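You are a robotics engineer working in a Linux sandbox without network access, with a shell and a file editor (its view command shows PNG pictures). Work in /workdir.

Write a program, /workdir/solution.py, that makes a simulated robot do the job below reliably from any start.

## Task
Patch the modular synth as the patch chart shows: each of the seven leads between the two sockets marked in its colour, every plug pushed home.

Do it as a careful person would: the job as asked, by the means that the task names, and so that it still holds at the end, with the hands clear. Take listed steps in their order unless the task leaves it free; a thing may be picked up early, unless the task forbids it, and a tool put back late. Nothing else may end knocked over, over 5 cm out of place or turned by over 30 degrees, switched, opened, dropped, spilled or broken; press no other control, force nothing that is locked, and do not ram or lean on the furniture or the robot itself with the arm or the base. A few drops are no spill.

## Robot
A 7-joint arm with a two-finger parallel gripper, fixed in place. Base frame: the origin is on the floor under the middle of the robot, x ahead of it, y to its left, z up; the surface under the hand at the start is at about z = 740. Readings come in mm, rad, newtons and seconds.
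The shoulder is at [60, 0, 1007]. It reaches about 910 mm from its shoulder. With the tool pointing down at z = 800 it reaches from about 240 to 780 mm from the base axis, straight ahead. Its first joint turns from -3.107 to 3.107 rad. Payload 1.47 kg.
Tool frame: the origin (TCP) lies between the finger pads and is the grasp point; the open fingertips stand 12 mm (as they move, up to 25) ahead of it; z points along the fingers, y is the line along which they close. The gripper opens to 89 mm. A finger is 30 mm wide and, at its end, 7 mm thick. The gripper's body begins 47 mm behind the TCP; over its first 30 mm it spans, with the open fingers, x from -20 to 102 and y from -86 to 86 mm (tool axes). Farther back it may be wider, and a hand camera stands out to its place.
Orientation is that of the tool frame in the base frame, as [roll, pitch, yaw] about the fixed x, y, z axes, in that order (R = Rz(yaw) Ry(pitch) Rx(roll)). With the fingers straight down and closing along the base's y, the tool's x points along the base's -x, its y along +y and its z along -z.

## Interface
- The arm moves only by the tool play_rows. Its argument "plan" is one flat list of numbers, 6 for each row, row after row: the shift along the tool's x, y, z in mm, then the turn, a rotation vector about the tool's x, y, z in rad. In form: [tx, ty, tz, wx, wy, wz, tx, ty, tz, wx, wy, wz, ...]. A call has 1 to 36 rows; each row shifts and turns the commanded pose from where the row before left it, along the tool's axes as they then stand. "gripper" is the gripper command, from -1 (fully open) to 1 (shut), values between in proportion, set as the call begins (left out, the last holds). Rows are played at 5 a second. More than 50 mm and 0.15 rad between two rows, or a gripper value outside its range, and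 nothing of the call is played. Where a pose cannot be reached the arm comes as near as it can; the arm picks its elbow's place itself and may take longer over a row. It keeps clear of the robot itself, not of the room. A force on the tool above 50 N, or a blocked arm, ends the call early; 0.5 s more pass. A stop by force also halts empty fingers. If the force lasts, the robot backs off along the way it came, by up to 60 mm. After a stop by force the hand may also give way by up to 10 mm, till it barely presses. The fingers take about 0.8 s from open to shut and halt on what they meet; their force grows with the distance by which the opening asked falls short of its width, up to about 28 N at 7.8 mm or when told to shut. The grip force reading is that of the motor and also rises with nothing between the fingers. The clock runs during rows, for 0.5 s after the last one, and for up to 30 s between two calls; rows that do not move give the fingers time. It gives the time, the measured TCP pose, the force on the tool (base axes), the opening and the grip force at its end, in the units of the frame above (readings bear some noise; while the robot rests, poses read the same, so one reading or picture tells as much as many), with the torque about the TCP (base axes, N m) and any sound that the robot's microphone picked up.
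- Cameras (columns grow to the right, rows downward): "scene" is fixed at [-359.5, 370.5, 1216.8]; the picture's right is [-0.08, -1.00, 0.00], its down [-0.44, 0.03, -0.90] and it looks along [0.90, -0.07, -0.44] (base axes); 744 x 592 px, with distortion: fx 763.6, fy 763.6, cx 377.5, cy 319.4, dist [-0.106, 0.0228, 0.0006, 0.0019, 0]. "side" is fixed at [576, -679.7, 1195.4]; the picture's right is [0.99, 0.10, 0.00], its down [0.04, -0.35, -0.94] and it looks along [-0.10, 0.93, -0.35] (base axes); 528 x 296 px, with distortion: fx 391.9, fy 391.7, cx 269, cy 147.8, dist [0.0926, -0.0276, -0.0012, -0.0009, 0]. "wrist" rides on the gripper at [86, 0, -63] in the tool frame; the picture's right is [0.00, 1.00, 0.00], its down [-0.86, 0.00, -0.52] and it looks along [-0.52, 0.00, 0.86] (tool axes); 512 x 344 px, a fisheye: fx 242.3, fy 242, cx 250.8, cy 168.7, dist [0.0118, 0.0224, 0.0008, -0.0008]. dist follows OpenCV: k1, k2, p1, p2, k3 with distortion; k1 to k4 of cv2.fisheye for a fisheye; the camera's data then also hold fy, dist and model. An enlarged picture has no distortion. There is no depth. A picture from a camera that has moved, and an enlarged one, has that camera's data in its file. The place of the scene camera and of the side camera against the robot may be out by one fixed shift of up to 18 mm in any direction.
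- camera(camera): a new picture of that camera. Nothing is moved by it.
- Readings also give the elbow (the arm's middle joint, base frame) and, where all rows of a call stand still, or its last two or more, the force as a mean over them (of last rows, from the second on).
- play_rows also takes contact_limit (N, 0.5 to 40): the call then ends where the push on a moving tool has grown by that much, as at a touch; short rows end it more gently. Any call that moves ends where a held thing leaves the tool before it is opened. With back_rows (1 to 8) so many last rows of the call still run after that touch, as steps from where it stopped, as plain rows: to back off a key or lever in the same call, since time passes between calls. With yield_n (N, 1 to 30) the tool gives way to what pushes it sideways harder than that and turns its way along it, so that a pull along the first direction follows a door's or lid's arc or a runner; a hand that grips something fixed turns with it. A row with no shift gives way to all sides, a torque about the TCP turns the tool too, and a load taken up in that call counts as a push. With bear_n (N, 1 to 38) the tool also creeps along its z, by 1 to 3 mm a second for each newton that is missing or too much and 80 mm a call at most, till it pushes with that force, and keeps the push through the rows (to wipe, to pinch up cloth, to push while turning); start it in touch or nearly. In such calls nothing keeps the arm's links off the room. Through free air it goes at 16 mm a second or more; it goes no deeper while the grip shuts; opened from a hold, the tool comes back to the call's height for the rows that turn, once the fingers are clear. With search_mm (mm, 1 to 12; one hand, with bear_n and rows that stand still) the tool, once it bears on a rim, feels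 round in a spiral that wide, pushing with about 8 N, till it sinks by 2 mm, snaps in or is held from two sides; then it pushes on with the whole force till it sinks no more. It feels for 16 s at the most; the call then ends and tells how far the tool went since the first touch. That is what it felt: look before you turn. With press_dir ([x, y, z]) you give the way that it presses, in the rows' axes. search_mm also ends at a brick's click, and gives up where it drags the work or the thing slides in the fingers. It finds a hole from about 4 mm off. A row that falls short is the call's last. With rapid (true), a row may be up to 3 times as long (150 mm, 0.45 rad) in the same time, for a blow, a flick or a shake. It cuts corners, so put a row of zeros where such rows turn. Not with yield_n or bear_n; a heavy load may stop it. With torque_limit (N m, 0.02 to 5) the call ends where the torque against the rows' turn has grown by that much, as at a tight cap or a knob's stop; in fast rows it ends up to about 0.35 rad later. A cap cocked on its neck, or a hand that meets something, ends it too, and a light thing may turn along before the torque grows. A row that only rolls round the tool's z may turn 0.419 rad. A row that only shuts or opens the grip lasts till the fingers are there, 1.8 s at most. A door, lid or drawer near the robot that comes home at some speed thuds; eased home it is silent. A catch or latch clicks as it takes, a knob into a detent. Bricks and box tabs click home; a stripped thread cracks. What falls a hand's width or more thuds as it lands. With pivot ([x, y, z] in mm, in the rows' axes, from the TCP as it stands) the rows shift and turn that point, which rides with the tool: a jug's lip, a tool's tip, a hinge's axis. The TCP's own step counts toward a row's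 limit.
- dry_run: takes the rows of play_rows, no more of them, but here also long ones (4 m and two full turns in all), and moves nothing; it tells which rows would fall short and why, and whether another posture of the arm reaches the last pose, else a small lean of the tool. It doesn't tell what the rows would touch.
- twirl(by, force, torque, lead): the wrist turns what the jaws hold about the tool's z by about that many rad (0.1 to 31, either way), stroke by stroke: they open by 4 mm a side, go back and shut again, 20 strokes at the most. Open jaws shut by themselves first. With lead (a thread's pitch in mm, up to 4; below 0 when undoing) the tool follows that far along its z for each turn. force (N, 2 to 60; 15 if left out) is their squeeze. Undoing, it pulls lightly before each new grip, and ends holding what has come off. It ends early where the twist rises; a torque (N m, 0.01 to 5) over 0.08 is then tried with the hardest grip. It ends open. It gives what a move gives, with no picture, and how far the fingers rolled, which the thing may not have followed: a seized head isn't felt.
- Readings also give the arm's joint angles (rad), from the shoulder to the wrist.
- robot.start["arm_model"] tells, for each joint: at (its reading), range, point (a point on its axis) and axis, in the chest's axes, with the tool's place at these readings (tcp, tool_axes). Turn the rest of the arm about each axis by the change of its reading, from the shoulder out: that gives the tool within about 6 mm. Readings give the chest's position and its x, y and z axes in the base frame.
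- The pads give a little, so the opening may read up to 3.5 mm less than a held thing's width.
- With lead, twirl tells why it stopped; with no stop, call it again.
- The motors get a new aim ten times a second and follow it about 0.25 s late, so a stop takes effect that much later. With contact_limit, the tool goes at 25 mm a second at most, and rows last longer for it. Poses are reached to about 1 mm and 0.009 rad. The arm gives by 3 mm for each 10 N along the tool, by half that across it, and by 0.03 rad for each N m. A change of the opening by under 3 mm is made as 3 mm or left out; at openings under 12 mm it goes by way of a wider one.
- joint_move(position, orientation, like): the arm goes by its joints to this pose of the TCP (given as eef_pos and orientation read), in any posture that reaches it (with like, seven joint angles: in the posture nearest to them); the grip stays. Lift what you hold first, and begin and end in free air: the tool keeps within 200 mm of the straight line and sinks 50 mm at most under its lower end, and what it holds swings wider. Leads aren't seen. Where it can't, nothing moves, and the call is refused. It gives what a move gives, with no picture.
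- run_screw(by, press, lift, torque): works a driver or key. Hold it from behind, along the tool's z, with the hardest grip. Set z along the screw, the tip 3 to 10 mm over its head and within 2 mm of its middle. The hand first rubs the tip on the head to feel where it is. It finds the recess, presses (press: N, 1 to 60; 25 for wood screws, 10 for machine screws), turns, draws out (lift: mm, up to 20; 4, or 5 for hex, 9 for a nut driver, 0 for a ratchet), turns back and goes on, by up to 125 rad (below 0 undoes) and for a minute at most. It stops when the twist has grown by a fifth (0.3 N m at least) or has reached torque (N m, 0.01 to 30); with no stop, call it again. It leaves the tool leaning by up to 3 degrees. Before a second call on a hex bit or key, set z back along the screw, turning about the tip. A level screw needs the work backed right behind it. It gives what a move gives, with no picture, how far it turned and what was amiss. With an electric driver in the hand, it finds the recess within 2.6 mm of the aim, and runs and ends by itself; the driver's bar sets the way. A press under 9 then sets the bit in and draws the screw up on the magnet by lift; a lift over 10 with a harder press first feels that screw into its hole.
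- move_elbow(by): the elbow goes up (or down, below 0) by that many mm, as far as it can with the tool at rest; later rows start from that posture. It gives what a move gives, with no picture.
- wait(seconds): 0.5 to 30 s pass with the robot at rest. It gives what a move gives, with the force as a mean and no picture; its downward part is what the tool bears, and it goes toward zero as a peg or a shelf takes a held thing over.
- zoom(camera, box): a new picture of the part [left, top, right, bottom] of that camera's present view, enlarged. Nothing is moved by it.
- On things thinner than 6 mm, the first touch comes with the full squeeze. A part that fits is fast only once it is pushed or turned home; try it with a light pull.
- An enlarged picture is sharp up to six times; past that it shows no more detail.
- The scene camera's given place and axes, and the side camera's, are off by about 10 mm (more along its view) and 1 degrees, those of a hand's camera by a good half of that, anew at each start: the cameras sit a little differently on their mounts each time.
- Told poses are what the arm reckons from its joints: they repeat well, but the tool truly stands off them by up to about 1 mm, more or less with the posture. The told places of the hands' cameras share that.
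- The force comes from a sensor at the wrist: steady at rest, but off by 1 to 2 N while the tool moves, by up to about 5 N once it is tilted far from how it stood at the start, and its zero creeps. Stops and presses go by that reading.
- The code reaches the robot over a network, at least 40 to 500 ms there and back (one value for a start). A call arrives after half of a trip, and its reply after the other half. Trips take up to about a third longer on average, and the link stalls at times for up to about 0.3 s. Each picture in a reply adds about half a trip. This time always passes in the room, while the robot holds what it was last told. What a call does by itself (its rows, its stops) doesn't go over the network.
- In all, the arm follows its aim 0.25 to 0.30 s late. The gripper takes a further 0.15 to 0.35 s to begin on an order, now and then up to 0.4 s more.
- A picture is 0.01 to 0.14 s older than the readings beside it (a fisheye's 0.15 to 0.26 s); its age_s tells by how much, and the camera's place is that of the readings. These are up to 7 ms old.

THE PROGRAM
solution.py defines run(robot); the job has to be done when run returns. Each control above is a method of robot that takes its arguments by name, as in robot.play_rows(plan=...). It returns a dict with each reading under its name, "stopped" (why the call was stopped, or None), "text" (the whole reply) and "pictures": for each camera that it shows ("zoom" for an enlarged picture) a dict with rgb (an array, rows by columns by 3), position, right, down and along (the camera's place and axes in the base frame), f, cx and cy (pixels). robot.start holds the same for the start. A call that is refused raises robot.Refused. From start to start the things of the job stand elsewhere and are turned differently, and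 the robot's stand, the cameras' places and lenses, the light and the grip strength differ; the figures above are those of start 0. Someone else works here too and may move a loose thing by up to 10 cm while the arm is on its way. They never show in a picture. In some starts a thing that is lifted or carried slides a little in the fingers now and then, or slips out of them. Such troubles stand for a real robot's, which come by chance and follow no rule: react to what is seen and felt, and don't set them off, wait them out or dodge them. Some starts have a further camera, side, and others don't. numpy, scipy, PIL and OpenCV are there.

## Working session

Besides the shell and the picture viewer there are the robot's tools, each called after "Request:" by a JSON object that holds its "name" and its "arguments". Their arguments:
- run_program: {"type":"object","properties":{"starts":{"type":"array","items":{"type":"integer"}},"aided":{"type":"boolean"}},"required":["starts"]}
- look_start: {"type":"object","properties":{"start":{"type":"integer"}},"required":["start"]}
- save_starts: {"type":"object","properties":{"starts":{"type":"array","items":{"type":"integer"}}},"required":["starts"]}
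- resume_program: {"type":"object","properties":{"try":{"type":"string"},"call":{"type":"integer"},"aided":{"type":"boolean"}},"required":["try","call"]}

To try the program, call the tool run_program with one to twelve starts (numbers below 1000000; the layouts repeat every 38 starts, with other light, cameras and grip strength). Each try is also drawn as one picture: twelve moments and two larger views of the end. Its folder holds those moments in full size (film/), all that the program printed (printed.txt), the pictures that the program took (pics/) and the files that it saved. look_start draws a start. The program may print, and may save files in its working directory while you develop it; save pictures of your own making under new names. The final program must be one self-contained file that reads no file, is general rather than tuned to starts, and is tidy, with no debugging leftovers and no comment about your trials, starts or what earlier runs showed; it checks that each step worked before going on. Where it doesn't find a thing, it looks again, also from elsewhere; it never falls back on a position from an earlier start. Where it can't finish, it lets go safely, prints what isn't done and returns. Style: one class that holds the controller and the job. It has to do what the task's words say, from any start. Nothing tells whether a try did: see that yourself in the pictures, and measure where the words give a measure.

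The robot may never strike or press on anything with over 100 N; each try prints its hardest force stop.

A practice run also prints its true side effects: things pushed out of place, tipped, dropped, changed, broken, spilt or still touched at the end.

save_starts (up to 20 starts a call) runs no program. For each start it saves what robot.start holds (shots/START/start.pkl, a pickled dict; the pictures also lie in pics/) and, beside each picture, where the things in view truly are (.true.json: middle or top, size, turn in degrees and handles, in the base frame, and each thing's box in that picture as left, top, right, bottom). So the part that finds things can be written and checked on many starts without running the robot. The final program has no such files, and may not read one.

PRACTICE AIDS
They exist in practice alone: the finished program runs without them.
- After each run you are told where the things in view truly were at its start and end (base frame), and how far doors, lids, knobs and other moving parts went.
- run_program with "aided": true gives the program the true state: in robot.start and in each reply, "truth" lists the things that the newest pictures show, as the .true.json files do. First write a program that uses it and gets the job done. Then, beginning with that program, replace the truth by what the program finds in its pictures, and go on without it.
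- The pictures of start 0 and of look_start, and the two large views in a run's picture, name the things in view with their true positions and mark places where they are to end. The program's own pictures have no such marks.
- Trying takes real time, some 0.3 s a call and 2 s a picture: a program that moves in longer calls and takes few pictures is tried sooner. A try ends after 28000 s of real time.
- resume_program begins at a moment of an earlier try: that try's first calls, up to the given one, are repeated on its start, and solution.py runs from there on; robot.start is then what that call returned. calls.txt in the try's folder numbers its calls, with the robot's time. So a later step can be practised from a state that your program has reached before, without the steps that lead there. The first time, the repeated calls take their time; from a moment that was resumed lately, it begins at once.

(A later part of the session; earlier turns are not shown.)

```bash
cd /workdir && wc -l src/*.py && cat src/68_main.py && sed -n 115,215p src/30_plugs.py
```

```text
    73 src/00_head.py
   155 src/10_geom.py
   128 src/15_arm.py
   179 src/20_synth.py
    58 src/25_chart.py
   274 src/30_plugs.py
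   151 src/40_room.py
   109 src/45_grips.py
   335 src/60_job.py
    91 src/62_find.py
   251 src/64_take.py
   248 src/66_plug.py
    72 src/68_main.py
  2124 total

    # ------------------------------------------------------------ the whole job

    def prepare(self):
        self.find_synth()
        self.patch = self.read_patch()
        self.calibrate()
        front = self.look_at(self.room.synth.out([0, -170, -PANEL_HEIGHT]), 400, 290)
        self.room.edge = find_edge(front, self.room.synth)
        self.survey()

    def let_go(self, colour):
        """After a step has failed: put down what is held, and lift the open hand clear."""
        if self.held and self.opening > 5:
            with suppress(Failed):
                self.shift(UP * 20)
                self.lay_down(colour)
        self.held = None
        self.hints[colour].insert(0, self.tool.out(CORNER) * [1, 1, 0] + UP * TABLE)
        self.release()

    def patch_lead(self, colour, failures):
        """Plug in what is loose of a lead, until so many steps have failed."""
        self.doubt, self.missed, self.barred, self.draws = 0.0, [], [], 0
        while failures and colour in self.undone():
            try:
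                self.plug_in(colour)
                self.doubt, self.missed = 0.0, []
            except Failed as trouble:
                print(f"{colour} lead: {trouble}")
                self.doubt += 0.5
                failures -= 1
                self.let_go(colour)
                with suppress(Failed):
                    self.check_synth()

    def inspect(self):
        """Look the patch over: a plug has come out if its socket is plainly bare from two sides."""
        views, out = [], set(self.room.plugs)
        while out and len(views) < 2:
            views.append(self.check_synth(views))
            out &= plainly_bare(views[-1], self.room.synth, self.patch)
        for socket in out:
            self.forget(socket)

    def undone(self):
        return [colour for colour in COLOURS if colour not in self.patch or not set(self.patch[colour]) <= self.seated]

    def park(self):
        """Take the empty hand up and away from the leads."""
        with suppress(Failed):
            self.look_at(self.room.synth.out([0, -120, 0]), 420, 250)

    def work(self):
        try:
            self.prepare()
            for _ in range(3):
                for colour in lead_order(self.patch):
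                    self.patch_lead(colour, 6)
                with suppress(Failed):
                    self.inspect()
                if not self.undone():
                    break
        except Failed as trouble:
            print(trouble)
        if self.room:
            self.park()
        print("Not done: " + ", ".join(self.undone()) if self.undone() else "All seven leads are patched.")


def run(robot):
    Patcher(robot).work()
    kept = []
    for score, plug in sorted(found, key=lambda pair: -pair[0]):
        if all(np.linalg.norm(np.cross(plug.middle - other.middle, unit(other.middle - view.frame.p))) > 8
               for (_, other), view in product(kept, views)):
            kept.append((score, plug))
    return kept


def outline(plug, eye, whole=True):
    """Points on a plug's outline as seen from the eye, or only on its front; and points 1 mm outside."""
    sight = unit(plug.p - eye)
    side = unit(np.cross(plug.a, sight))
    facing, beyond = plug.a @ sight, np.cross(side, plug.a)
    along = np.r_[np.linspace(2, 22, 9), 24.5, 25.0, 29, 32, 34.5] if whole else np.linspace(1.5, 4.5, 3)
    radii, further = (np.interp(s, *PROFILE)[:, None] for s in (along, along + 0.1))
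    taper = (further - radii) / 0.1
    rolled = np.clip(-taper * facing / np.sqrt(1.001 - facing ** 2), -0.8, 0.8)
    points, normals = [], []
    for sign in (1, -1):
        spokes = rolled * beyond + sign * np.sqrt(1 - rolled ** 2) * side
        points.append(plug.behind(along) + radii * spokes)
        normals.append(unit(spokes + taper * plug.a))
    angles = np.radians(np.outer([1, -1], np.linspace(6 if facing > 0 else 30, 60, 5))).reshape(-1, 1)
    spokes = -np.sign(facing) * np.cos(angles) * beyond + np.sin(angles) * side
    normals.append(unit(np.cos(angles) * np.cross(sight, side) + np.sin(angles) * side * abs(facing)))
    wide = (normals[-1] * (spokes - plug.a)).sum(1, keepdims=True) > 0
    points.append(plug.p + (BARREL_RADIUS - CHAMFER) * spokes + wide * CHAMFER * (spokes - plug.a))
    points = np.vstack(points)
    return points, points + np.vstack(normals)


def edge_offsets(view, colour, plug, reach, whole):
    """How far outside its outline's points a plug's edge is seen (mm), and where one is seen."""
    points, outside = outline(plug, view.frame.p, whole)
    pixel = np.linalg.norm(plug.p - view.frame.p) / view.focal[0]
    step = pixel / 2
    gap = int(max(5, 0.5 / step))
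    offsets = np.arange(-int(reach / step) - gap, int(reach / step) + gap + 1) * step
    lines = points[:, None] + offsets[:, None] * (outside - points)[:, None]
    rgb, valid = view.sample(lines, cv2.GaussianBlur(view.rgb.astype(np.float32), (0, 0), 1.0))
    own = view.sample(lines, view.likes[colour])[0]
    slope = np.linalg.norm(np.gradient(rgb, axis=1), axis=-1)[:, gap:-gap]
    strength = slope * own[:, :-2 * gap] * (1 - 0.7 * own[:, 2 * gap:])
    offsets = offsets[gap:-gap]
    peak = offsets[(strength / (1 + (offsets / reach) ** 2)).argmax(1)]
    weights = slope ** 3 * (np.abs(offsets - peak[:, None]) < 2.2 * pixel) + 1e-9
    return weights @ offsets / weights.sum(1), valid.all(1) & (strength.max(1) > 0.4)


def fit_plug(views, colour, plug, prior=None, reaches=(3.0, 1.5, 0.9), whole=True):
    """The plug whose outline fits the views, and the share of its outline that is seen to fit.

    `prior` gives further errors of a plug, in spreads, from what else is known of it.
    """
    guess = plug
    tilt = axes(plug.a, np.cross(plug.a, views[0].frame.p - plug.p))

    def plug_of(x):
        a = unit(tilt @ [0.1 * x[3], 0.1 * x[4], 1.0])
        return Plug(guess.middle + 3 * x[:3] + a * BARREL_LENGTH / 2, a)

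    def in_views(x):
        plug = plug_of(x)
        shifts = np.vstack([np.zeros(3), 0.7 * x[5:].reshape(-1, 3)])
        return [Plug(plug.p + shift, plug.a) for shift in shifts]

    def misfits(x, edges):
        parts = []
        for view, plug, (pixels, normals, seen) in zip(views, in_views(x), edges):
            at = view.project(outline(plug, view.frame.p, whole)[0])
            parts.append((((at - pixels) * normals).sum(1))[seen])
        return np.concatenate(parts)

    x = np.zeros(2 + 3 * len(views))
    for reach in reaches:
        edges = []
        for view, plug in zip(views, in_views(x)):
            offsets, seen = edge_offsets(view, colour, plug, reach, whole)
            at, outside = (view.project(points) for points in outline(plug, view.frame.p, whole))
            scale = np.linalg.norm(outside - at, axis=1, keepdims=True) + 1e-9
            spread = np.hypot(0.35, scale * 0.06 * reach)
            edges.append((at + offsets[:, None] * (outside - at), (outside - at) / scale / spread, seen))
        x = optimize.least_squares(
            lambda x: np.r_[softened(misfits(x, edges)), x * np.where(np.arange(len(x)) < 5, 0.4, 1.0),
                            prior(plug_of(x)) if prior else []], x, max_nfev=12).x
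    return plug_of(x), (np.abs(misfits(x, edges)) < 2.5).sum() / sum(len(edge[2]) for edge in edges)


def fit_rims(view, plug, spreads):
    """A held plug, seen from behind, by its three rims; and how plainly these show (from about 0.5 on, well).

    `spreads` tell how well its place along its axis, its place across it and its pitch were known.
    """
    side = unit(np.cross(plug.a, view.frame.p - plug.p))
    near = np.cross(side, plug.a)
    shifts, asides = np.arange(-8, 8.01, 0.08), np.arange(-1.5, 1.51, 0.15)
    image = cv2.GaussianBlur(np.sqrt(view.rgb.astype(np.float32) + 4), (0, 0), 1.3)
    stations, profiles, places = np.array([CHAMFER, BARREL_LENGTH, PLUG_BACK]), [], []
    for along, radius, arc in zip(stations, np.interp(stations, *PROFILE), (0.9, 0.9, 1.5)):
        angles = np.linspace(-arc, arc, 17)[:, None]
        spokes = np.cos(angles) * near + np.sin(angles) * side
```

```bash
cd /workdir && cat dev/mk.py && cat src/00_head.py src/60_job.py
```

```text
import sys,glob
src=''.join(open(f).read() for f in sorted(glob.glob('/workdir/src/*.py')))
for n in sys.argv[1:]: src+='\n\n'+open(f'/workdir/dev/{n}.py').read()
compile(src,'solution.py','exec'); open('/workdir/solution.py','w').write(src); print(len(src.splitlines()),'lines')
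"""Patch a modular synth as its patch chart shows.

A lying plug is taken by a corner of the finger pads with the hand leaning back over its cord,
so that it stands upright once the hand has swung a quarter turn.  It is set into its socket,
gripped anew and pushed until it snaps.  Lengths are in mm, angles in rad, forces in N.
"""
from contextlib import suppress
from dataclasses import dataclass, replace
from itertools import permutations, product

import cv2
import numpy as np
from scipy import ndimage, optimize
from scipy.spatial.transform import Rotation

UP = np.array([0.0, 0.0, 1.0])
TABLE = 740.0

# The synth, in its own frame: u along the rows, v toward the knobs, origin amid the sockets.
PANEL_HEIGHT = 53.0
PITCH = 35.0
ROW_V = (-19.5, 19.5)
LIGHT_COLUMNS = (0, 2, 3, 5, 6, 9)
PANEL_V = (-36.8, 91.7)
CASE_U, CASE_V = 188.0, (-43.0, 98.0)
KNOB_V = 72.5
SOCKETS = [(row, column) for row in range(2) for column in range(10)]

# The chart, in its own frame: amid the sockets of its drawing, x to the right, y up along it.
CHART_SCALE, CHART_HEIGHT, CHART_LEAN = 1.114, 152.5, np.radians(30)
CHART_BOX = ((-216, -178, -12), (216, 134, 3))

# Colours of the leads and of what lies behind them, as shares of the light modules' colour.
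COLOURS = {"red": (0.9, 0.24, 0.22), "yellow": (1.1, 0.93, 0.22), "purple": (0.63, 0.35, 0.85),
           "blue": (0.25, 0.42, 0.88), "green": (0.27, 0.69, 0.36), "orange": (1.12, 0.6, 0.22),
           "white": (1.15, 1.14, 1.12)}
WOOD, CHEEK, BLACK = (0.88, 0.72, 0.5), (0.5, 0.31, 0.19), (0.2, 0.2, 0.21)

# A plug, along its axis from the barrel's front shoulder.
PIN_LENGTH, PIN_RADIUS = 14.0, 1.7
BARREL_LENGTH, BARREL_RADIUS, CHAMFER = 24.0, 5.5, 0.6
PLUG_BACK = 36.0
PROFILE = (BARREL_LENGTH, 26.0, PLUG_BACK), (BARREL_RADIUS, 4.05, 2.8)

# How far under the top of a socket's nut a pin's tip meets the panel, and the socket's spring.
RIM_DEPTH, DETENT = 1.8, 8.5

# A lead: how high it is held to hang free, and how far apart its plugs' backs may be once one is in.
HANGING, TETHER = 345.0, 215.0

# Where a lead's second plug may be landed (from the first one's socket, and v), and how far the hand is turned toward it.
LANDINGS, ASKEW = ((90, -190), (120, -170), (145, -150)), 0.45
DESCENT = (0, HANGING, 2), (0, 318, 1), (0.35, 285, 0), (0.6, 215, 0)

# How far around a standing plug, and how high over the panel, its cord may loop.
LOOP_RADIUS, LOOP_HEIGHT = 85.0, 160.0

# The hand: the rear corner of the fingertips, and the point of their ends that pushes, in the tool frame.
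CORNER, LEDGE = np.array([-15.0, 0.0, 25.5]), np.array([-15.0, 0.0, 16.0])
CAMERA, CAMERA_TILT, LINK_RADIUS = np.array([86.0, 0.0, -63.0]), -0.54, 52.0
GAP, NARROW, GRIP_DEPTH = 22.0, 18.0, 4.7

# The furthest that the hand leans at a socket, with the wrist still clear of the table.
FLATTEST = np.radians(79.5)

# How far the hand may be turned at a socket, from facing the synth squarely.
SIDES = np.radians(np.arange(-70, 71, 10))

# The mast on the robot's stand, from the shoulder; how near to its axis the upper arm may come; how far the elbow folds.
MAST, MAST_ROOM, FOLDED = np.array([-180.0, 150.0, 0.0]), 105.0, 3.08

# Beyond this far to the synth's side, things up to this height may stand; behind it is the wall.
WORK_U, WORK_V, UNKNOWN_HEIGHT = 400.0, 330.0, 170.0


# ---------------------------------------------------------------- the controller and the job

class Failed(Exception):
    """A step did not work."""


class NoWay(Failed):
    """A move was not begun, for want of reach or room."""


class Patcher:
    def __init__(self, robot):
        self.robot = robot
        self.chain = Chain.of(robot.start)
        self.bias = np.zeros(3)
        self.held = None
        self.grip = None
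        self.heard = ""
        self.note(robot.start)
        self.wrist = View.of(robot.start["pictures"]["wrist"])
        self.eye = Frame(self.tool.into(self.wrist.frame.p), self.tool.R.T @ self.wrist.frame.R)
        self.mount = np.zeros(6)
        self.room = None
        self.sightings = []
        self.grey = None
        self.patch = {}
        self.hints = {colour: [] for colour in COLOURS}
        self.litter = Litter()
        self.seated = set()
        self.random = np.random.default_rng(0)
        self.doubt = 0.0
        self.missed = []
        self.firsts = {}
        self.draws = 0
        self.barred = []

    # ------------------------------------------------------------ moving

    def note(self, reply):
        self.reply = reply
        self.tool = Frame(reply["eef_pos"] + self.bias,
                          Rotation.from_euler("xyz", reply["orientation"]).as_matrix())
        self.joints = np.array(reply["joint angles"], float)
        self.force = np.array(reply["wrist_force"], float)
        self.opening = reply["gripper_width"]
        self.heard += reply.get("heard", "")
        if self.held and self.opening < 2:
            raise Failed("the plug slipped out of the fingers")

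    @property
    def here(self):
        """The middle of the hand, between its fingers and its camera."""
        return self.tool.out(CAMERA / 2)

    def play(self, rows, opening=None, **options):
        """Play rows; returns why they were stopped, if they were."""
        if opening is not None and abs(opening - self.opening) > 1.5:
            options["gripper"] = float(np.clip(1 - opening / 44.5, -1, 1))
        for first in range(0, len(rows), 36):
            self.note(self.robot.play_rows(plan=np.ravel(rows[first:first + 36]).tolist(), **options))
            if self.reply["stopped"]:
                return self.reply["stopped"]
        return None

    def follow(self, poses, still=0, **options):
        """Go through poses, and by feel if the hand comes close to something on the way."""
        gaps = self.room.clearance([self.tool] + poses, self.opening, near=self.here)
        if gaps.min() < min(2, gaps[0] - 3):
            options.setdefault("contact_limit", 15)
        return self.play(rows_along(self.tool, poses) + [np.zeros(6)] * still, **options)

    def shift(self, by, **options):
        return self.follow(glide(self.tool, self.tool.shifted(by)), **options)

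    def nudge(self, goal, tolerance):
        """Correct the tool's pose until it is within a tolerance of a goal close by."""
        for _ in range(3):
            if self.follow(glide(self.tool, goal), 2):
                raise Failed(self.reply["stopped"])
            off = np.linalg.norm(self.tool.out(CORNER) - goal.out(CORNER))
            if off < tolerance:
                break
        if off > tolerance + 3 or np.linalg.norm(turn_between(self.tool.R, goal.R)) > 0.05:
            raise Failed("the arm fell short of its pose")

    def feel(self, way, length, limit=3.0, step=1.0):
        """Go straight on in small steps; returns whether something was touched."""
        count = max(1, int(np.ceil(length / step)))
        return bool(self.play([np.r_[way @ self.tool.R * length / count, 0, 0, 0]] * count, contact_limit=limit))

    def spare(self, postures, opening, near=None):
        """The room to spare for hand and links in each of these postures."""
        places, facings, points, spins = self.chain.forward(postures)
        return np.minimum(self.room.clearance([Frame(*pose) for pose in zip(places, facings)], opening,
                                              link_spheres(points, places), near),
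                          self.chain.from_mast(points, spins)[0] + 18)

    def stops_along(self, track, opening, near, needs):
        """Few places on a track between which the joints can go straight, or None if it isn't clear.

        `needs` is the room wanted from solid things and from loops of cord; near the ends, less will do.
        """
        def gaps(postures):
            return np.column_stack([self.spare(postures, opening, near), self.room.from_loops(self.chain.poses(postures))])

        places, ends, stops = self.chain.forward(track)[0], gaps(track[[0, -1]]) - [3, 15], [0]
        if ends[1, 0] < min(needs[0], 0) - 3:
            return None
        while stops[-1] < len(track) - 1:
            for k in range(len(track) - 1, stops[-1], -3):
                line = np.linspace(track[stops[-1]], track[k], k - stops[-1] + 1)
                at = self.chain.forward(line)[0]
                off = np.linalg.norm(at[:, None] - places, axis=-1)
                if off.min(1).max() > (25 if self.held else 80) or at[:, 2].min() < at[[0, -1], 2].min() - 25:
                    continue
                if (gaps(line) >= np.minimum((ends + 0.12 * off[:, [0, -1], None]).min(1), needs)).all():
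                    stops.append(k)
                    break
            else:
                return None
        return stops[1:]

    def first_passable(self, routes):
        """The number of the first route (of as many poses each) along which the hand can go straight, or None."""
        paths = [[pose for leg in zip([self.tool] + route, route) for pose in glide(*leg, 10)] for route in routes]
        tracks, follows = self.chain.trace(np.tile(self.joints, (len(paths), 1)), paths)
        for k in np.flatnonzero(follows):
            spare = self.spare(tracks[k], self.opening, self.here)
            if spare.min() > min(2, spare[0] - 1) and self.chain.strain(tracks[k])[0][3:].max() < 4:
                return k
        return None

    def drag(self, route, limit):
        """Take what is held along a route by feel, and back some way if its cord pulls this hard."""
        for pose in route:
            before = self.tool
            if self.follow(glide(before, pose), contact_limit=limit):
                self.follow(glide(self.tool, before)[:3], contact_limit=limit)
                raise Failed("the lead is caught")

    def hop(self, pose, posture):
        """Go by the joints to a pose; returns whether the robot found a way."""
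        try:
            self.note(self.robot.joint_move(position=(pose.p - self.bias).tolist(), like=posture.tolist(),
                                            orientation=Rotation.from_matrix(pose.R).as_euler("xyz").tolist()))
        except self.robot.Refused:
            return False
        if self.reply["stopped"]:
            raise Failed(self.reply["stopped"])
        return True

    def go_along(self, track, stops, goal):
        """Hop from stop to stop, in shorter hops where the robot finds no way; returns whether it got there."""
        poses, at = self.chain.poses(track[:-1]) + [goal], 0
        while stops:
            if not self.hop(poses[stops[0]], track[stops[0]]):
                if stops[0] - at > 3:
                    stops = [(at + stops[0]) // 2] + stops
                    continue
                if not self.held or np.abs(track[at:stops[0] + 1, 5]).min() < 0.5:
                    return False
                if self.follow(glide(self.tool, poses[stops[0]]), 2):
                    raise Failed(self.reply["stopped"])
                if alike(self.tool, poses[stops[0]]) < 0.9:
                    return False
            at, *stops = stops
        return True

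    def tracks_to(self, goal, tethered, like):
        """Tracks from here to a pose, the likeliest first."""
        like, pull = (self.joints, 0.4 if tethered else 0.08) if like is None else (like, 1.0)
        last, cost = self.chain.postures([goal], like, pull)
        if np.isfinite(cost[0]):
            for height, radius in product((0, 50, 100), (0, 1)) if tethered else product((0, 70, 150, 260), (0, 1, 470)):
                yield self.chain.sweep(self.joints, last[0], height, radius)
                if height == radius == 0:
                    tracks, follows = self.chain.trace(self.joints[None], [glide(self.tool, goal, 24)])
                    if follows[0] and self.chain.strain(tracks[0, -1:])[0] < cost + 0.5:
                        yield tracks[0]

    def travel(self, goal, opening=None, near=None, tethered=False, like=None):
        """Go through free air to a pose, in an easy posture or in one like a given one."""
        width, tried = max(self.opening, opening or 0), []
        for needs in ((18, 0), (8, 0), (8, -np.inf), (0, -np.inf)):
            for k, track in enumerate(self.tracks_to(goal, tethered, like)):
                stops = None if k in tried else self.stops_along(track, width, near, needs)
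                if stops and self.go_along(track, stops, goal):
                    if opening is not None and abs(opening - self.opening) > 1.5:
                        self.play([np.zeros(6)] * 4, opening)
                    return
                if stops:
                    tried.append(k)
                    break
        raise NoWay("there is no clear way")

    # ------------------------------------------------------------ looking

    def eye_pose(self, target, distance, R, slant=0.3):
        """The pose with this orientation whose camera sees the target, past the fingertips."""
        return Frame(target - R @ (self.eye.p + distance * np.array([-np.sin(slant), 0, np.cos(slant)])), R)

    def picture(self, target, radius):
        """An enlarged picture of what lies around a target; the tool's reading is tied to the camera's."""
        told = Frame(self.tool.out(self.eye.p), self.tool.R @ self.eye.R)
        camera = mounted(replace(self.wrist, frame=told), self.mount)
        size = np.array(camera.rgb.shape[1::-1])
        middle = np.clip(camera.project(target), 20, size - 20)
        half = max(22.0, camera.focal[0] * np.arctan2(radius, np.linalg.norm(target - camera.frame.p)))
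        reach = np.minimum([half, 0.7 * half], np.minimum(middle, size - middle))
        box = np.round(np.r_[middle - reach, middle + reach]).astype(int).tolist()
        view = View.of(self.robot.zoom(camera="wrist", box=box)["pictures"]["zoom"])
        R = view.frame.R @ self.eye.R.T
        self.tool = Frame(view.frame.p - R @ self.eye.p, R)
        self.bias = self.tool.p - self.reply["eef_pos"]
        view = mounted(view, self.mount)
        if self.grey is not None:
            view.likes = likenesses(view, self.grey)
        return view

    def view_from(self, pose, target, radius, opening=None):
        self.travel(pose, opening, near=target)
        self.play([np.zeros(6)])
        return self.picture(target, radius)

    def look_at(self, target, distance, radius, unlike=(), opening=None):
        """Look down on a place from an easy pose that is unlike those of some earlier views."""
        outward = np.cross(-UP, unit(target * [1, 1, 0]))[:2]
        poses = [self.eye_pose(target, distance, from_stance(np.r_[outward * lean, camera]))
                 for camera in stance(self.tool.R)[2] + np.radians(np.arange(0, 360, 30))
                 for lean in (-0.2, 0.0, 0.25, 0.5)]
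        postures, cost = self.chain.postures(poses)
        cost[self.spare(postures, max(self.opening, opening or 0), target) < 20] = np.inf
        cost += np.maximum(0, -self.room.from_loops(poses)) / 20
        for k, pose in enumerate(poses):
            eye = pose.out(self.eye.p)
            sight = unit(eye - target)
            cost[k] += (0.15 * np.abs(postures[k] - self.joints).max() + 2 * (1 - sight[2])
                        + 3 * self.room.hides(eye, target + UP * 8)
                        + sum(3 * max(0, 1 - np.linalg.norm(sight - unit(view.frame.p - target)) / 0.45)
                              for view in unlike))
        for k in np.argsort(cost)[:4]:
            if np.isfinite(cost[k]):
                try:
                    view = self.view_from(poses[k], target, radius, opening)
                except Failed:
                    continue
                self.litter.note(view, self.grey, self.room.synth)
                return view
        raise Failed("no pose to look from")

    # ------------------------------------------------------------ learning the scene

    def front_pose(self, target, distance, side, lean, slant):
        """A pose that sees the target from in front of the synth, turned so far to the side."""
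        camera = bearing_of(-self.room.synth.R[:, 1]) + np.radians(side)
        return self.eye_pose(target, distance, leaning(camera, np.radians(lean)), slant)

    def sight_synth(self, view, reach):
        """Add the sockets in a view to the sightings, and fit synth and camera to all of these."""
        guess, fit = synth_near(view, self.room.synth, reach)
        found = max((find_sockets(view, guess.shifted(share * (guess.p - view.frame.p)), 10)
                     for share in (0, -0.025, 0.025, -0.05, 0.05)), key=len)
        if len(found) < 6 or (not self.sightings and (len(found) < 12 or fit < 0.48)):
            return False
        sightings = self.sightings + [(unmounted(view, self.mount), found)]
        synth, mount, misfit = fit_synth(sightings, self.room.synth if self.sightings else guess)
        if misfit > 0.12:
            return False
        self.sightings, self.room.synth, self.mount = sightings, synth, mount
        return True

    def find_synth(self):
        """Find the synth in the pictures at hand, then by looking around, and fit it coarsely."""
        pictures = self.robot.start["pictures"]
        views = [View.of(pictures[name]) for name in ("scene", "wrist")]
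        for bearing in (None, 0.0, 0.8, -0.8):
            if bearing is not None:
                self.travel(Frame(450 * heading(bearing) + UP * (TABLE + 380), leaning(bearing + 1.5, 0)))
                views = [View.of(self.robot.camera(camera=name)["pictures"][name]) for name in ("scene", "wrist")]
            for guess in synth_candidates(views, 2):
                self.room = Room(guess, chart_frame(guess, 0, 215, 0), self.chain.points[0])
                try:
                    view = self.view_from(self.front_pose(guess.p, 340, 60, -5, 0.3), guess.p, 240)
                except Failed:
                    continue
                self.sightings = []
                if self.sight_synth(view, 60):
                    self.grey = light_grey(view, self.room.synth)
                    return
        raise Failed("the synth was not found")

    def check_synth(self, unlike=()):
        """Look whether the synth has been shifted, and keep up with it; returns the view."""
        synth, bare = self.room.synth, set(SOCKETS) - set(self.room.plugs)
        view = self.look_at(synth.p, 300, 220, unlike)
        for guess in (synth, synth_near(view, synth, 110)[0]):
            found = find_sockets(view, guess, 10, bare)
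            if len(found) >= 3:
                places = np.array([socket_place(socket) for socket in found])
                moved, misfit = laid_over(places, view.at_height(list(found.values()), synth.p[2]), guess)
                if misfit < (0.7 if len(found) > 3 else 0.4):
                    if np.linalg.norm(moved.out(places) - synth.out(places), axis=1).max() > 2:
                        self.room.synth = moved
                    break
        return view

    def read_patch(self):
        """Find the chart and read which two sockets each colour joins."""
        self.room.chart = chart_frame(self.room.synth, 0, 215, 0)
        for side, distance in ((15, 420), (0, 400), (-20, 380), (25, 380)):
            target = self.room.chart.p
            try:
                view = self.view_from(self.front_pose(target, distance, side, -42, 0.42), target, 310)
            except Failed:
                continue
            chart, fit = find_chart(view, self.room.synth)
            if fit > 0.55:
                self.room.chart = chart
                marked = read_chart(view, chart)
                if fit > 0.75 and len(marked) == len(COLOURS) and all(len(pair) == 2 for pair in marked.values()):
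                    return marked
        raise Failed("the chart could not be read")

    def calibrate(self):
        """Look at the sockets from above and from poses like those of the work, to learn how the camera sits."""
        for u, distance, side, lean in ((40, 230, 90, 25), (-40, 230, -90, 25), (-90, 170, -30, -30),
                                        (0, 190, 25, -35), (90, 170, 35, -30)):
            target = self.room.synth.out([u, 0, 0])
            with suppress(NoWay):
                view = self.view_from(self.front_pose(target, distance, side, lean, 0.42), target, 0.62 * distance)
                self.sight_synth(view, 30 if len(self.sightings) < 3 else 8)
        if len(self.sightings) < 4 or not {0, 9} <= {column for _, found in self.sightings for _, column in found}:
            raise Failed("the sockets could not be measured")
```

```bash
cd /workdir && cat src/62_find.py src/64_take.py
```

```text
    # ------------------------------------------------------------ finding loose plugs

    def anchor(self, colour):
        """The back of the lead's plug that is in a socket already, or None."""
        for socket in self.patch[colour]:
            if socket in self.room.plugs:
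                return self.room.synth.out(socket_place(socket) + UP * PLUG_BACK)
        return None

    def is_free(self, colour):
        return self.anchor(colour) is None

    def trapped(self, colour, plug):
        """1 or -1 if the cord near a free lead's plug seems to run under the case's right or left corner, else 0."""
        synth, places = self.room.synth, self.litter.places(colour)
        gaps = from_case(synth, places)
        close = (gaps > 0) & (gaps < 10 + 6 * min(self.doubt, 1)) & (np.linalg.norm(places - plug.middle, axis=1) < 190)
        u, v, _ = synth.into(places[close]).T
        sides = np.sign(u[(np.abs(u) > CASE_U - 70) & (v < 30)])
        return int(np.sign(sides.sum())) if self.is_free(colour) and len(sides) >= 2 and self.draws <= self.doubt else 0

    def likely_place(self, colour):
        """Where a plug that was not found is likeliest to be."""
        if self.is_free(colour):
            places = self.litter.places(colour)
            return np.median(places, 0) if len(places) else self.room.synth.p
        return self.anchor(colour) - 100 * self.room.synth.R[:, 1] - 60 * UP

    def is_loose(self, colour, plug):
        """Whether a loose plug of this lead could be there."""
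        u, v, _ = self.room.synth.into(plug.middle)
        anchor = self.anchor(colour)
        if anchor is not None and not 14 < np.linalg.norm((plug.middle - anchor)[:2]) < 380:
            return False
        return abs(u) < 480 and abs(v) < 330 and self.room.distance(plug.middle[None], plug.middle)[0] > -2

    def survey(self, places=((-290, -10), (0, -150), (290, -10)), distance=400):
        """Look over the table and note where each lead's plugs seem to be."""
        seen = {colour: [] for colour in COLOURS}
        for u, v in places:
            try:
                view = self.look_at(self.room.synth.out([u, v, -PANEL_HEIGHT]), distance, 0.72 * distance, opening=GAP)
            except Failed:
                continue
            for colour in COLOURS:
                for level in (TABLE, TABLE + PANEL_HEIGHT):
                    for score, plug in guess_plugs([view], colour, [level + BARREL_RADIUS], [0.0], 6):
                        hidden = self.room.hides(view.frame.p, plug.middle)
                        on_top = self.room.distance(plug.middle[None] - UP * 20, plug.middle)[0] < 10
                        if score > 0.4 and self.is_loose(colour, plug) and not hidden and (level == TABLE or on_top):
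                            seen[colour].append((score - 0.2 * (level > TABLE), plug.middle))
        for colour, spots in seen.items():
            self.hints[colour] = []
            for _, place in sorted(spots, key=lambda spot: -spot[0]):
                if all(np.linalg.norm(place - other) > 70 for other in self.hints[colour]):
                    self.hints[colour].append(place)

    def plugs_near(self, colour, target):
        """The lead's loose plugs around a place, each with the two views that show it."""
        views = [self.look_at(target, 290, 150, opening=GAP)]
        for _ in range(2):
            views.append(self.look_at(target, 270, 140, views, GAP))
            found = []
            for pair in ([views[-1], earlier] for earlier in views[:-1]):
                for score, plug in guess_plugs(pair, colour, TABLE + np.arange(5.5, 90, 7),
                                               np.radians([-75, -50, -25, 0, 25]), 6):
                    if score > 0.45 and self.is_loose(colour, plug):
                        plug, share = fit_plug(pair, colour, plug)
                        if plug.bottom < TABLE + 3:
                            plug, share = fit_plug(pair, colour, plug, resting(plug), (2.0, 1.5, 0.9))
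                        if share > 0.6 and score + share > 1.35 and self.is_loose(colour, plug):
                            found.append((plug, pair))
            if found:
                return found
        return []

    def locate(self, colour):
        """Look for the lead's loose plugs where they were last, then all over the table."""
        for places in (None, ((0, -120), (-290, -10), (290, -10)), ((-170, 30), (170, 30), (-250, -170), (250, -170))):
            if places:
                self.survey(places)
            for target in self.hints[colour][:3]:
                try:
                    found = self.plugs_near(colour, target)
                except Failed:
                    continue
                if found:
                    self.hints[colour] = [found[0][0].middle]
                    return found
        return []

    # ------------------------------------------------------------ taking a plug

    def awkwardness(self, poses, opening, near=None):
        """The strain of the easiest posture at each pose; infinite where there is no room."""
        cost = np.full(len(poses), np.inf)
        free = np.flatnonzero(self.room.clearance(poses, opening, near=near) > 1) if poses else []
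        if len(free):
            postures, strain = self.chain.postures([poses[k] for k in free])
            cost[free] = np.where(self.spare(postures, opening, near) > 1, strain, np.inf)
        return cost

    def best_grips(self, colour, found):
        """The plugs found, with the grips on them that have room and are unlike those that missed, best first."""
        options = []
        for plug, views in found:
            grips, later = grips_on(plug), 0.0
            if self.trapped(colour, plug):
                grips = [(cost - 1 + 2 * np.cos(grip.angle) ** 2, grip) for cost, grip in grips if not grip.for_plugging]
                later = min(2.0, from_case(self.room.synth, plug.middle) / 40)
            elif self.is_free(colour):
                later = min(3.5, self.firsts[self.litter.bend(colour, plug)][0] - min(self.firsts.values())[0])
            poses = [grip.on(plug) for _, grip in grips]
            strains = np.maximum(self.awkwardness(poses, GAP, plug.behind(60)),
                                 self.awkwardness([grip.before(plug) for _, grip in grips], GAP, plug.behind(60)))
            for (cost, grip), pose, strain in zip(grips, poses, strains):
                if strain < 3:
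                    cost += strain + later + 3 * underfoot(views, pose) + 0.3 * (not plug.on_table)
                    cost += sum(2.2 * alike(pose, missed) for missed in self.missed)
                    options.append((cost + min(self.doubt, 1) * self.random.random(), plug, grip))
        return [option[1:] for option in sorted(options, key=lambda option: option[0]) if option[0] < 7]

    def close_on(self, colour, plug, pose, grip):
        """Close the fingers on a plug; one that is off the table and caught by its neck can at least be laid down."""
        self.play([np.zeros(6)] * 2, opening=0)
        if not (8.5 if plug.on_table else 5) < self.opening < 12:
            raise Failed(f"the fingers did not close on the {colour} plug's barrel")
        self.grip = grip if self.opening > 8.5 else replace(grip, along=grip.along + 5)
        plug = plug.into(pose)
        self.held = Plug(plug.p * [1, 0, 1], unit(plug.a * [1, 0, 1]))

    def draw_near(self, options):
        """Go to before the first of some plugs and grips that there is a way to, and return these."""
        for plug, grip in options[:8]:
            with suppress(NoWay):
                self.travel(grip.before(plug), GAP, near=plug.behind(60))
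                return plug, grip
        raise NoWay("there is no way to the plug")

    def seen_anew(self, colour, plug, spread):
        """A plug that the hand is near to, as it is seen now, or None; it may have moved by about a spread."""
        view = self.picture(plug.middle, 42)
        prior = near_to(plug, view.frame.p, spread, 0.04 * spread)
        seen, share = fit_plug([view], colour, plug, prior, (5.0, 2.5, 1.2))
        if share < 0.45 or np.linalg.norm(seen.middle - plug.middle) > 7 * spread:
            return None
        return seen if seen.on_table == plug.on_table else Plug(seen.p * [1, 1, 0] + plug.p * UP, plug.a)

    def grasp(self, colour, plug, grip):
        """Close in on a plug, following it if it gives way; feel for what it lies on, and close the fingers on it."""
        self.play([np.zeros(6)])
        seen = self.seen_anew(colour, plug, 1.0)
        if not seen and not self.doubt:
            raise Failed(f"the {colour} plug is not seen where it was")
        for _ in range(3):
            plug = seen or plug
            pose, down = grip.on(plug), -UP if plug.on_table else grip.down(plug)
            if self.room.clearance([pose], GAP, near=plug.behind(60))[0] < -2:
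                raise Failed(f"there is no room at the {colour} plug")
            self.nudge(pose.shifted(-16 * down), 1.5)
            self.shift(pose.p - 6 * down - self.tool.p, still=1)
            seen = self.seen_anew(colour, plug, 2.0)
            if not seen or np.linalg.norm(seen.behind(20) - plug.behind(20)) < 4.5:
                break
        touched = self.feel(down, 9 if plug.on_table else 6, step=1.2)
        if (pose.p - self.tool.p) @ down > 3.2:
            raise Failed(f"the fingers met something beside the {colour} plug")
        if touched:
            self.shift(-0.7 * down)
        self.close_on(colour, plug, pose, grip)

    def release(self):
        """Open the fingers and draw them back."""
        self.play([np.zeros(6)] * 3, opening=GAP)
        self.held = None
        self.follow(glide(self.tool, self.tool.shifted(UP * 16))
                    + glide(self.tool.shifted(UP * 16), self.tool.shifted(UP * 40 - 30 * self.tool.R[:, 2])))

    def holding_at(self, place, R):
        return Frame(place - R @ self.held.middle, R)

    def lift(self):
        self.drag([self.tool.shifted(UP * 30 - 25 * self.tool.R[:, 2])], 10)

    def hoist(self):
        """Lift the whole lead by the held plug, and take it around the synth to its front."""
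        synth, edge, R = self.room.synth, self.room.edge, leaning(stance(self.tool.R)[2], 0)
        above = self.tool.out(self.held.middle) * [1, 1, 0]
        above = above + edge.R[:, 1] * max(0, 90 - edge.into(above)[1])
        above = above * np.clip(np.linalg.norm(above), 290, 620) / np.linalg.norm(above) + UP * (TABLE + HANGING)
        self.travel(self.holding_at(above, R), near=self.here)
        u, v, w = synth.into(above)
        if v > -90 and abs(u) > 150:
            with suppress(NoWay):
                self.travel(self.holding_at(synth.out([np.sign(u) * max(abs(u), 250), -130, w]), R))

    def lay_out(self, landing, goal, R):
        """Let the other plug of a free lead come down at a landing, and draw the held one on toward a goal."""
        self.hoist()
        for share, height, pause in DESCENT:
            place = (landing + share * (goal - landing)) * [1, 1, 0] + UP * (TABLE + height)
            with suppress(NoWay):
                self.travel(self.holding_at(place, R), tethered=share > 0)
            if pause:
                self.note(self.robot.wait(seconds=pause))

    def draw_out(self, colour, side):
        """Draw the held plug slantwise away from a corner of the case, till its cord is out from under it."""
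        synth, plug = self.room.synth, self.held.out_of(self.tool)
        corner, way = synth.out([side * CASE_U, CASE_V[0], -PANEL_HEIGHT]), synth.R @ [0.6 * side, -0.8, 0]
        slack = max(75, np.linalg.norm(plug.middle - corner) - 40)
        routes = []
        for share in (1, 0.7, 0.4, 0):
            R = turn(UP * share * wrapped(bearing_of(way) - bearing_of(plug.a))) @ self.tool.R
            routes.append([self.tool.shifted(UP * 12 - 15 * synth.R[:, 1])]
                          + [self.holding_at(corner + length * way + UP * height, R)
                             for length, height in ((slack, 40), (slack + 120, 60))])
        self.draws += 1
        self.litter.maps[colour][:] = False
        self.drag(routes[self.first_passable(routes) or 0], 16)

    def handy_spots(self, colour):
        """Ways for the held plug to lie, not far off, in which it can be taken for plugging; best first."""
        synth, anchor, now = self.room.synth, self.anchor(colour), self.held.out_of(self.tool)
        u, v, angle = (ticks.ravel() for ticks in np.meshgrid(
            np.arange(-340, 341, 20), np.arange(-240, 81, 20), np.radians(np.arange(0, 360, 20))))
        p, a = synth.out(np.column_stack([u, v, 0 * u + BARREL_RADIUS - PANEL_HEIGHT])), way_of(angle, 0 * u)

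        def around(alongs, acrosses):
            along, across = (ticks.reshape(-1, 1, 1) for ticks in np.meshgrid(alongs, acrosses))
            return p - along * a + across * np.cross(UP, a)

        radii = np.hypot(p[:, 0], p[:, 1])
        costs = (12 * self.litter.at(around(np.arange(-10, 45, 6), np.arange(-21, 22, 6)), colour).mean(0)
                 + np.maximum(0, 45 - self.room.on_table(around([-10, 40], [0])).min(0)) / 8
                 + np.abs(radii - np.clip(radii, 330, 640)) / 30
                 + np.linalg.norm((p - now.p)[:, :2], axis=1) / 200 + self.doubt * self.random.random(len(p)))
        if anchor is None:
            costs += 1 - a @ now.a + np.maximum(0, 10 - self.room.on_table(around([90, 150], [-40, 40])).min(0)) / 15
        else:
            cord = p - PLUG_BACK * a - anchor
            length = np.linalg.norm(cord, axis=1)
            costs += np.abs(length - TETHER + 20) / 40 + 9 * (length > TETHER) + 1 - (unit(cord) * a).sum(1)
        best = np.concatenate([np.argsort(costs + 99 * (angle != each))[:16] for each in np.unique(angle)])
        spots = [Plug(p[k], a[k]) for k in best]
        laying, taking = (self.awkwardness([grip.on(spot) for spot in spots], GAP + 12)
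                          for grip in (self.grip.steep, PLUGGING[0]))
        costs = costs[best] + laying + np.minimum(6, taking)
        if not np.isfinite(costs).any():
            raise NoWay(f"there is no room to lay the {colour} plug down")
        return [spots[k] for k in np.argsort(costs) if np.isfinite(costs[k])]

    def lay_down(self, colour):
        """Set the held plug down on a handy spot; in a firm grip it goes there by feel, if it can."""
        height = 45 if self.is_free(colour) else 90
        self.drag([self.tool.shifted(UP * max(0, TABLE + height + 35 - self.tool.p[2]))], 10)
        spots = self.handy_spots(colour)
        poses = [self.grip.steep.on(spot) for spot in spots]
        poses = [pose.shifted(UP * max(0, TABLE - self.held.out_of(pose).bottom)) for pose in poses]
        routes = [[pose.shifted(UP * height), pose.shifted(UP * 25)] for pose in poses]
        choice = None if self.grip.for_plugging else self.first_passable(routes)
        if choice is None:
            choice = 0
            for pose in routes[0]:
                self.travel(pose, near=self.here, tethered=True)
        else:
            self.drag(routes[choice], 10)
        self.hints[colour] = [spots[choice].middle]
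        self.drag([poses[choice].shifted(UP * 6)], 10)
        self.feel(-UP, 9, step=1.5)

    def tug(self, colour, target):
        """Take a lead by its cord, near a plug that the fingers cannot get at, and draw it out before the synth."""
        synth, anchor, views = self.room.synth, self.anchor(colour), []
        for _ in range(3):
            views.append(self.look_at(target, 300, 170, views, GAP))
        options = []
        for point, way in zip(*cord_points(views, colour)):
            tips = point * [1, 1, 0] + UP * max(point[2] - 8, TABLE + 1)
            for camera, roll in product(bearing_of(way) + np.array([0, np.pi]), (0, -0.25, 0.25)):
                R = turn(heading(camera) * roll) @ leaning(camera, 0)
                pose = Frame(tips - R[:, 2] * CORNER[2], R)
                cost = np.linalg.norm(point - target) / 60 + 2 * abs(roll) + self.doubt * self.random.random()
                if anchor is None or np.linalg.norm(point - anchor) > 70:
                    options.append((cost, point, pose.shifted(UP * max(0, TABLE + 1 - lowest_corner(pose)))))
        costs = [cost for cost, _, _ in options] + self.awkwardness([pose for _, _, pose in options], GAP + 8, target)
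        if not np.isfinite(costs).any():
            raise Failed(f"the {colour} lead cannot be reached")
        _, point, pose = options[costs.argmin()]
        self.travel(pose.shifted(-70 * pose.R[:, 2]), GAP, near=point)
        self.nudge(pose.shifted(-12 * pose.R[:, 2]), 2.0)
        self.feel(pose.R[:, 2], 13, step=1.5)
        self.play([np.zeros(6)] * 2, opening=0)
        local = synth.into(point)
        if anchor is None:
            goal = [np.clip(local[0], -200, 200), -170]
            self.travel(self.tool.shifted(UP * 240), near=point)
            self.travel(self.tool.shifted(synth.out([*goal, 0]) - synth.out([*local[:2], 0])), tethered=True)
        else:
            root = synth.into(anchor)[:2]
            span = np.clip(np.linalg.norm(local[:2] - root), 150, 200)
            goal = root + span * unit(unit(local[:2] - root) + [0, -2.0])
            self.shift(UP * max(15, 45 - local[2]), contact_limit=4)
            self.shift(synth.out([*goal, 0]) - synth.out([*local[:2], 0]), contact_limit=4)
        if synth.into(self.tool.p)[1] < CASE_V[0] - 55:
            self.shift(UP * (TABLE + 18 - lowest_corner(self.tool)), contact_limit=4)
        self.hints[colour] = [self.tool.p * [1, 1, 0] + UP * TABLE]
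        self.release()

    def take(self, colour):
        """Get a plug of this lead into the grip for plugging."""
        for _ in range(4):
            found = self.locate(colour)
            options = self.best_grips(colour, found)
            if not options:
                self.tug(colour, found[0][0].back if found else self.likely_place(colour))
                continue
            plug, grip = self.draw_near(options)
            self.missed.append(grip.on(plug))
            self.grasp(colour, plug, grip)
            self.missed.pop()
            if self.grip.for_plugging:
                return
            side = self.trapped(colour, plug)
            if side:
                self.draw_out(colour, side)
            else:
                self.lift()
            self.lay_down(colour)
            self.release()
            if side:
                self.check_synth()
        raise Failed(f"the {colour} plug could not be taken")

    def check_held(self, spreads):
        """See how the held plug sits in the fingers now; returns whether it was seen."""
        guess = self.held.out_of(self.tool)
        plug, plain = fit_rims(self.picture(guess.behind(8), 22), guess, spreads)
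        if plain > 0.5:
            self.held = plug.into(self.tool)
        return plain > 0.5
```

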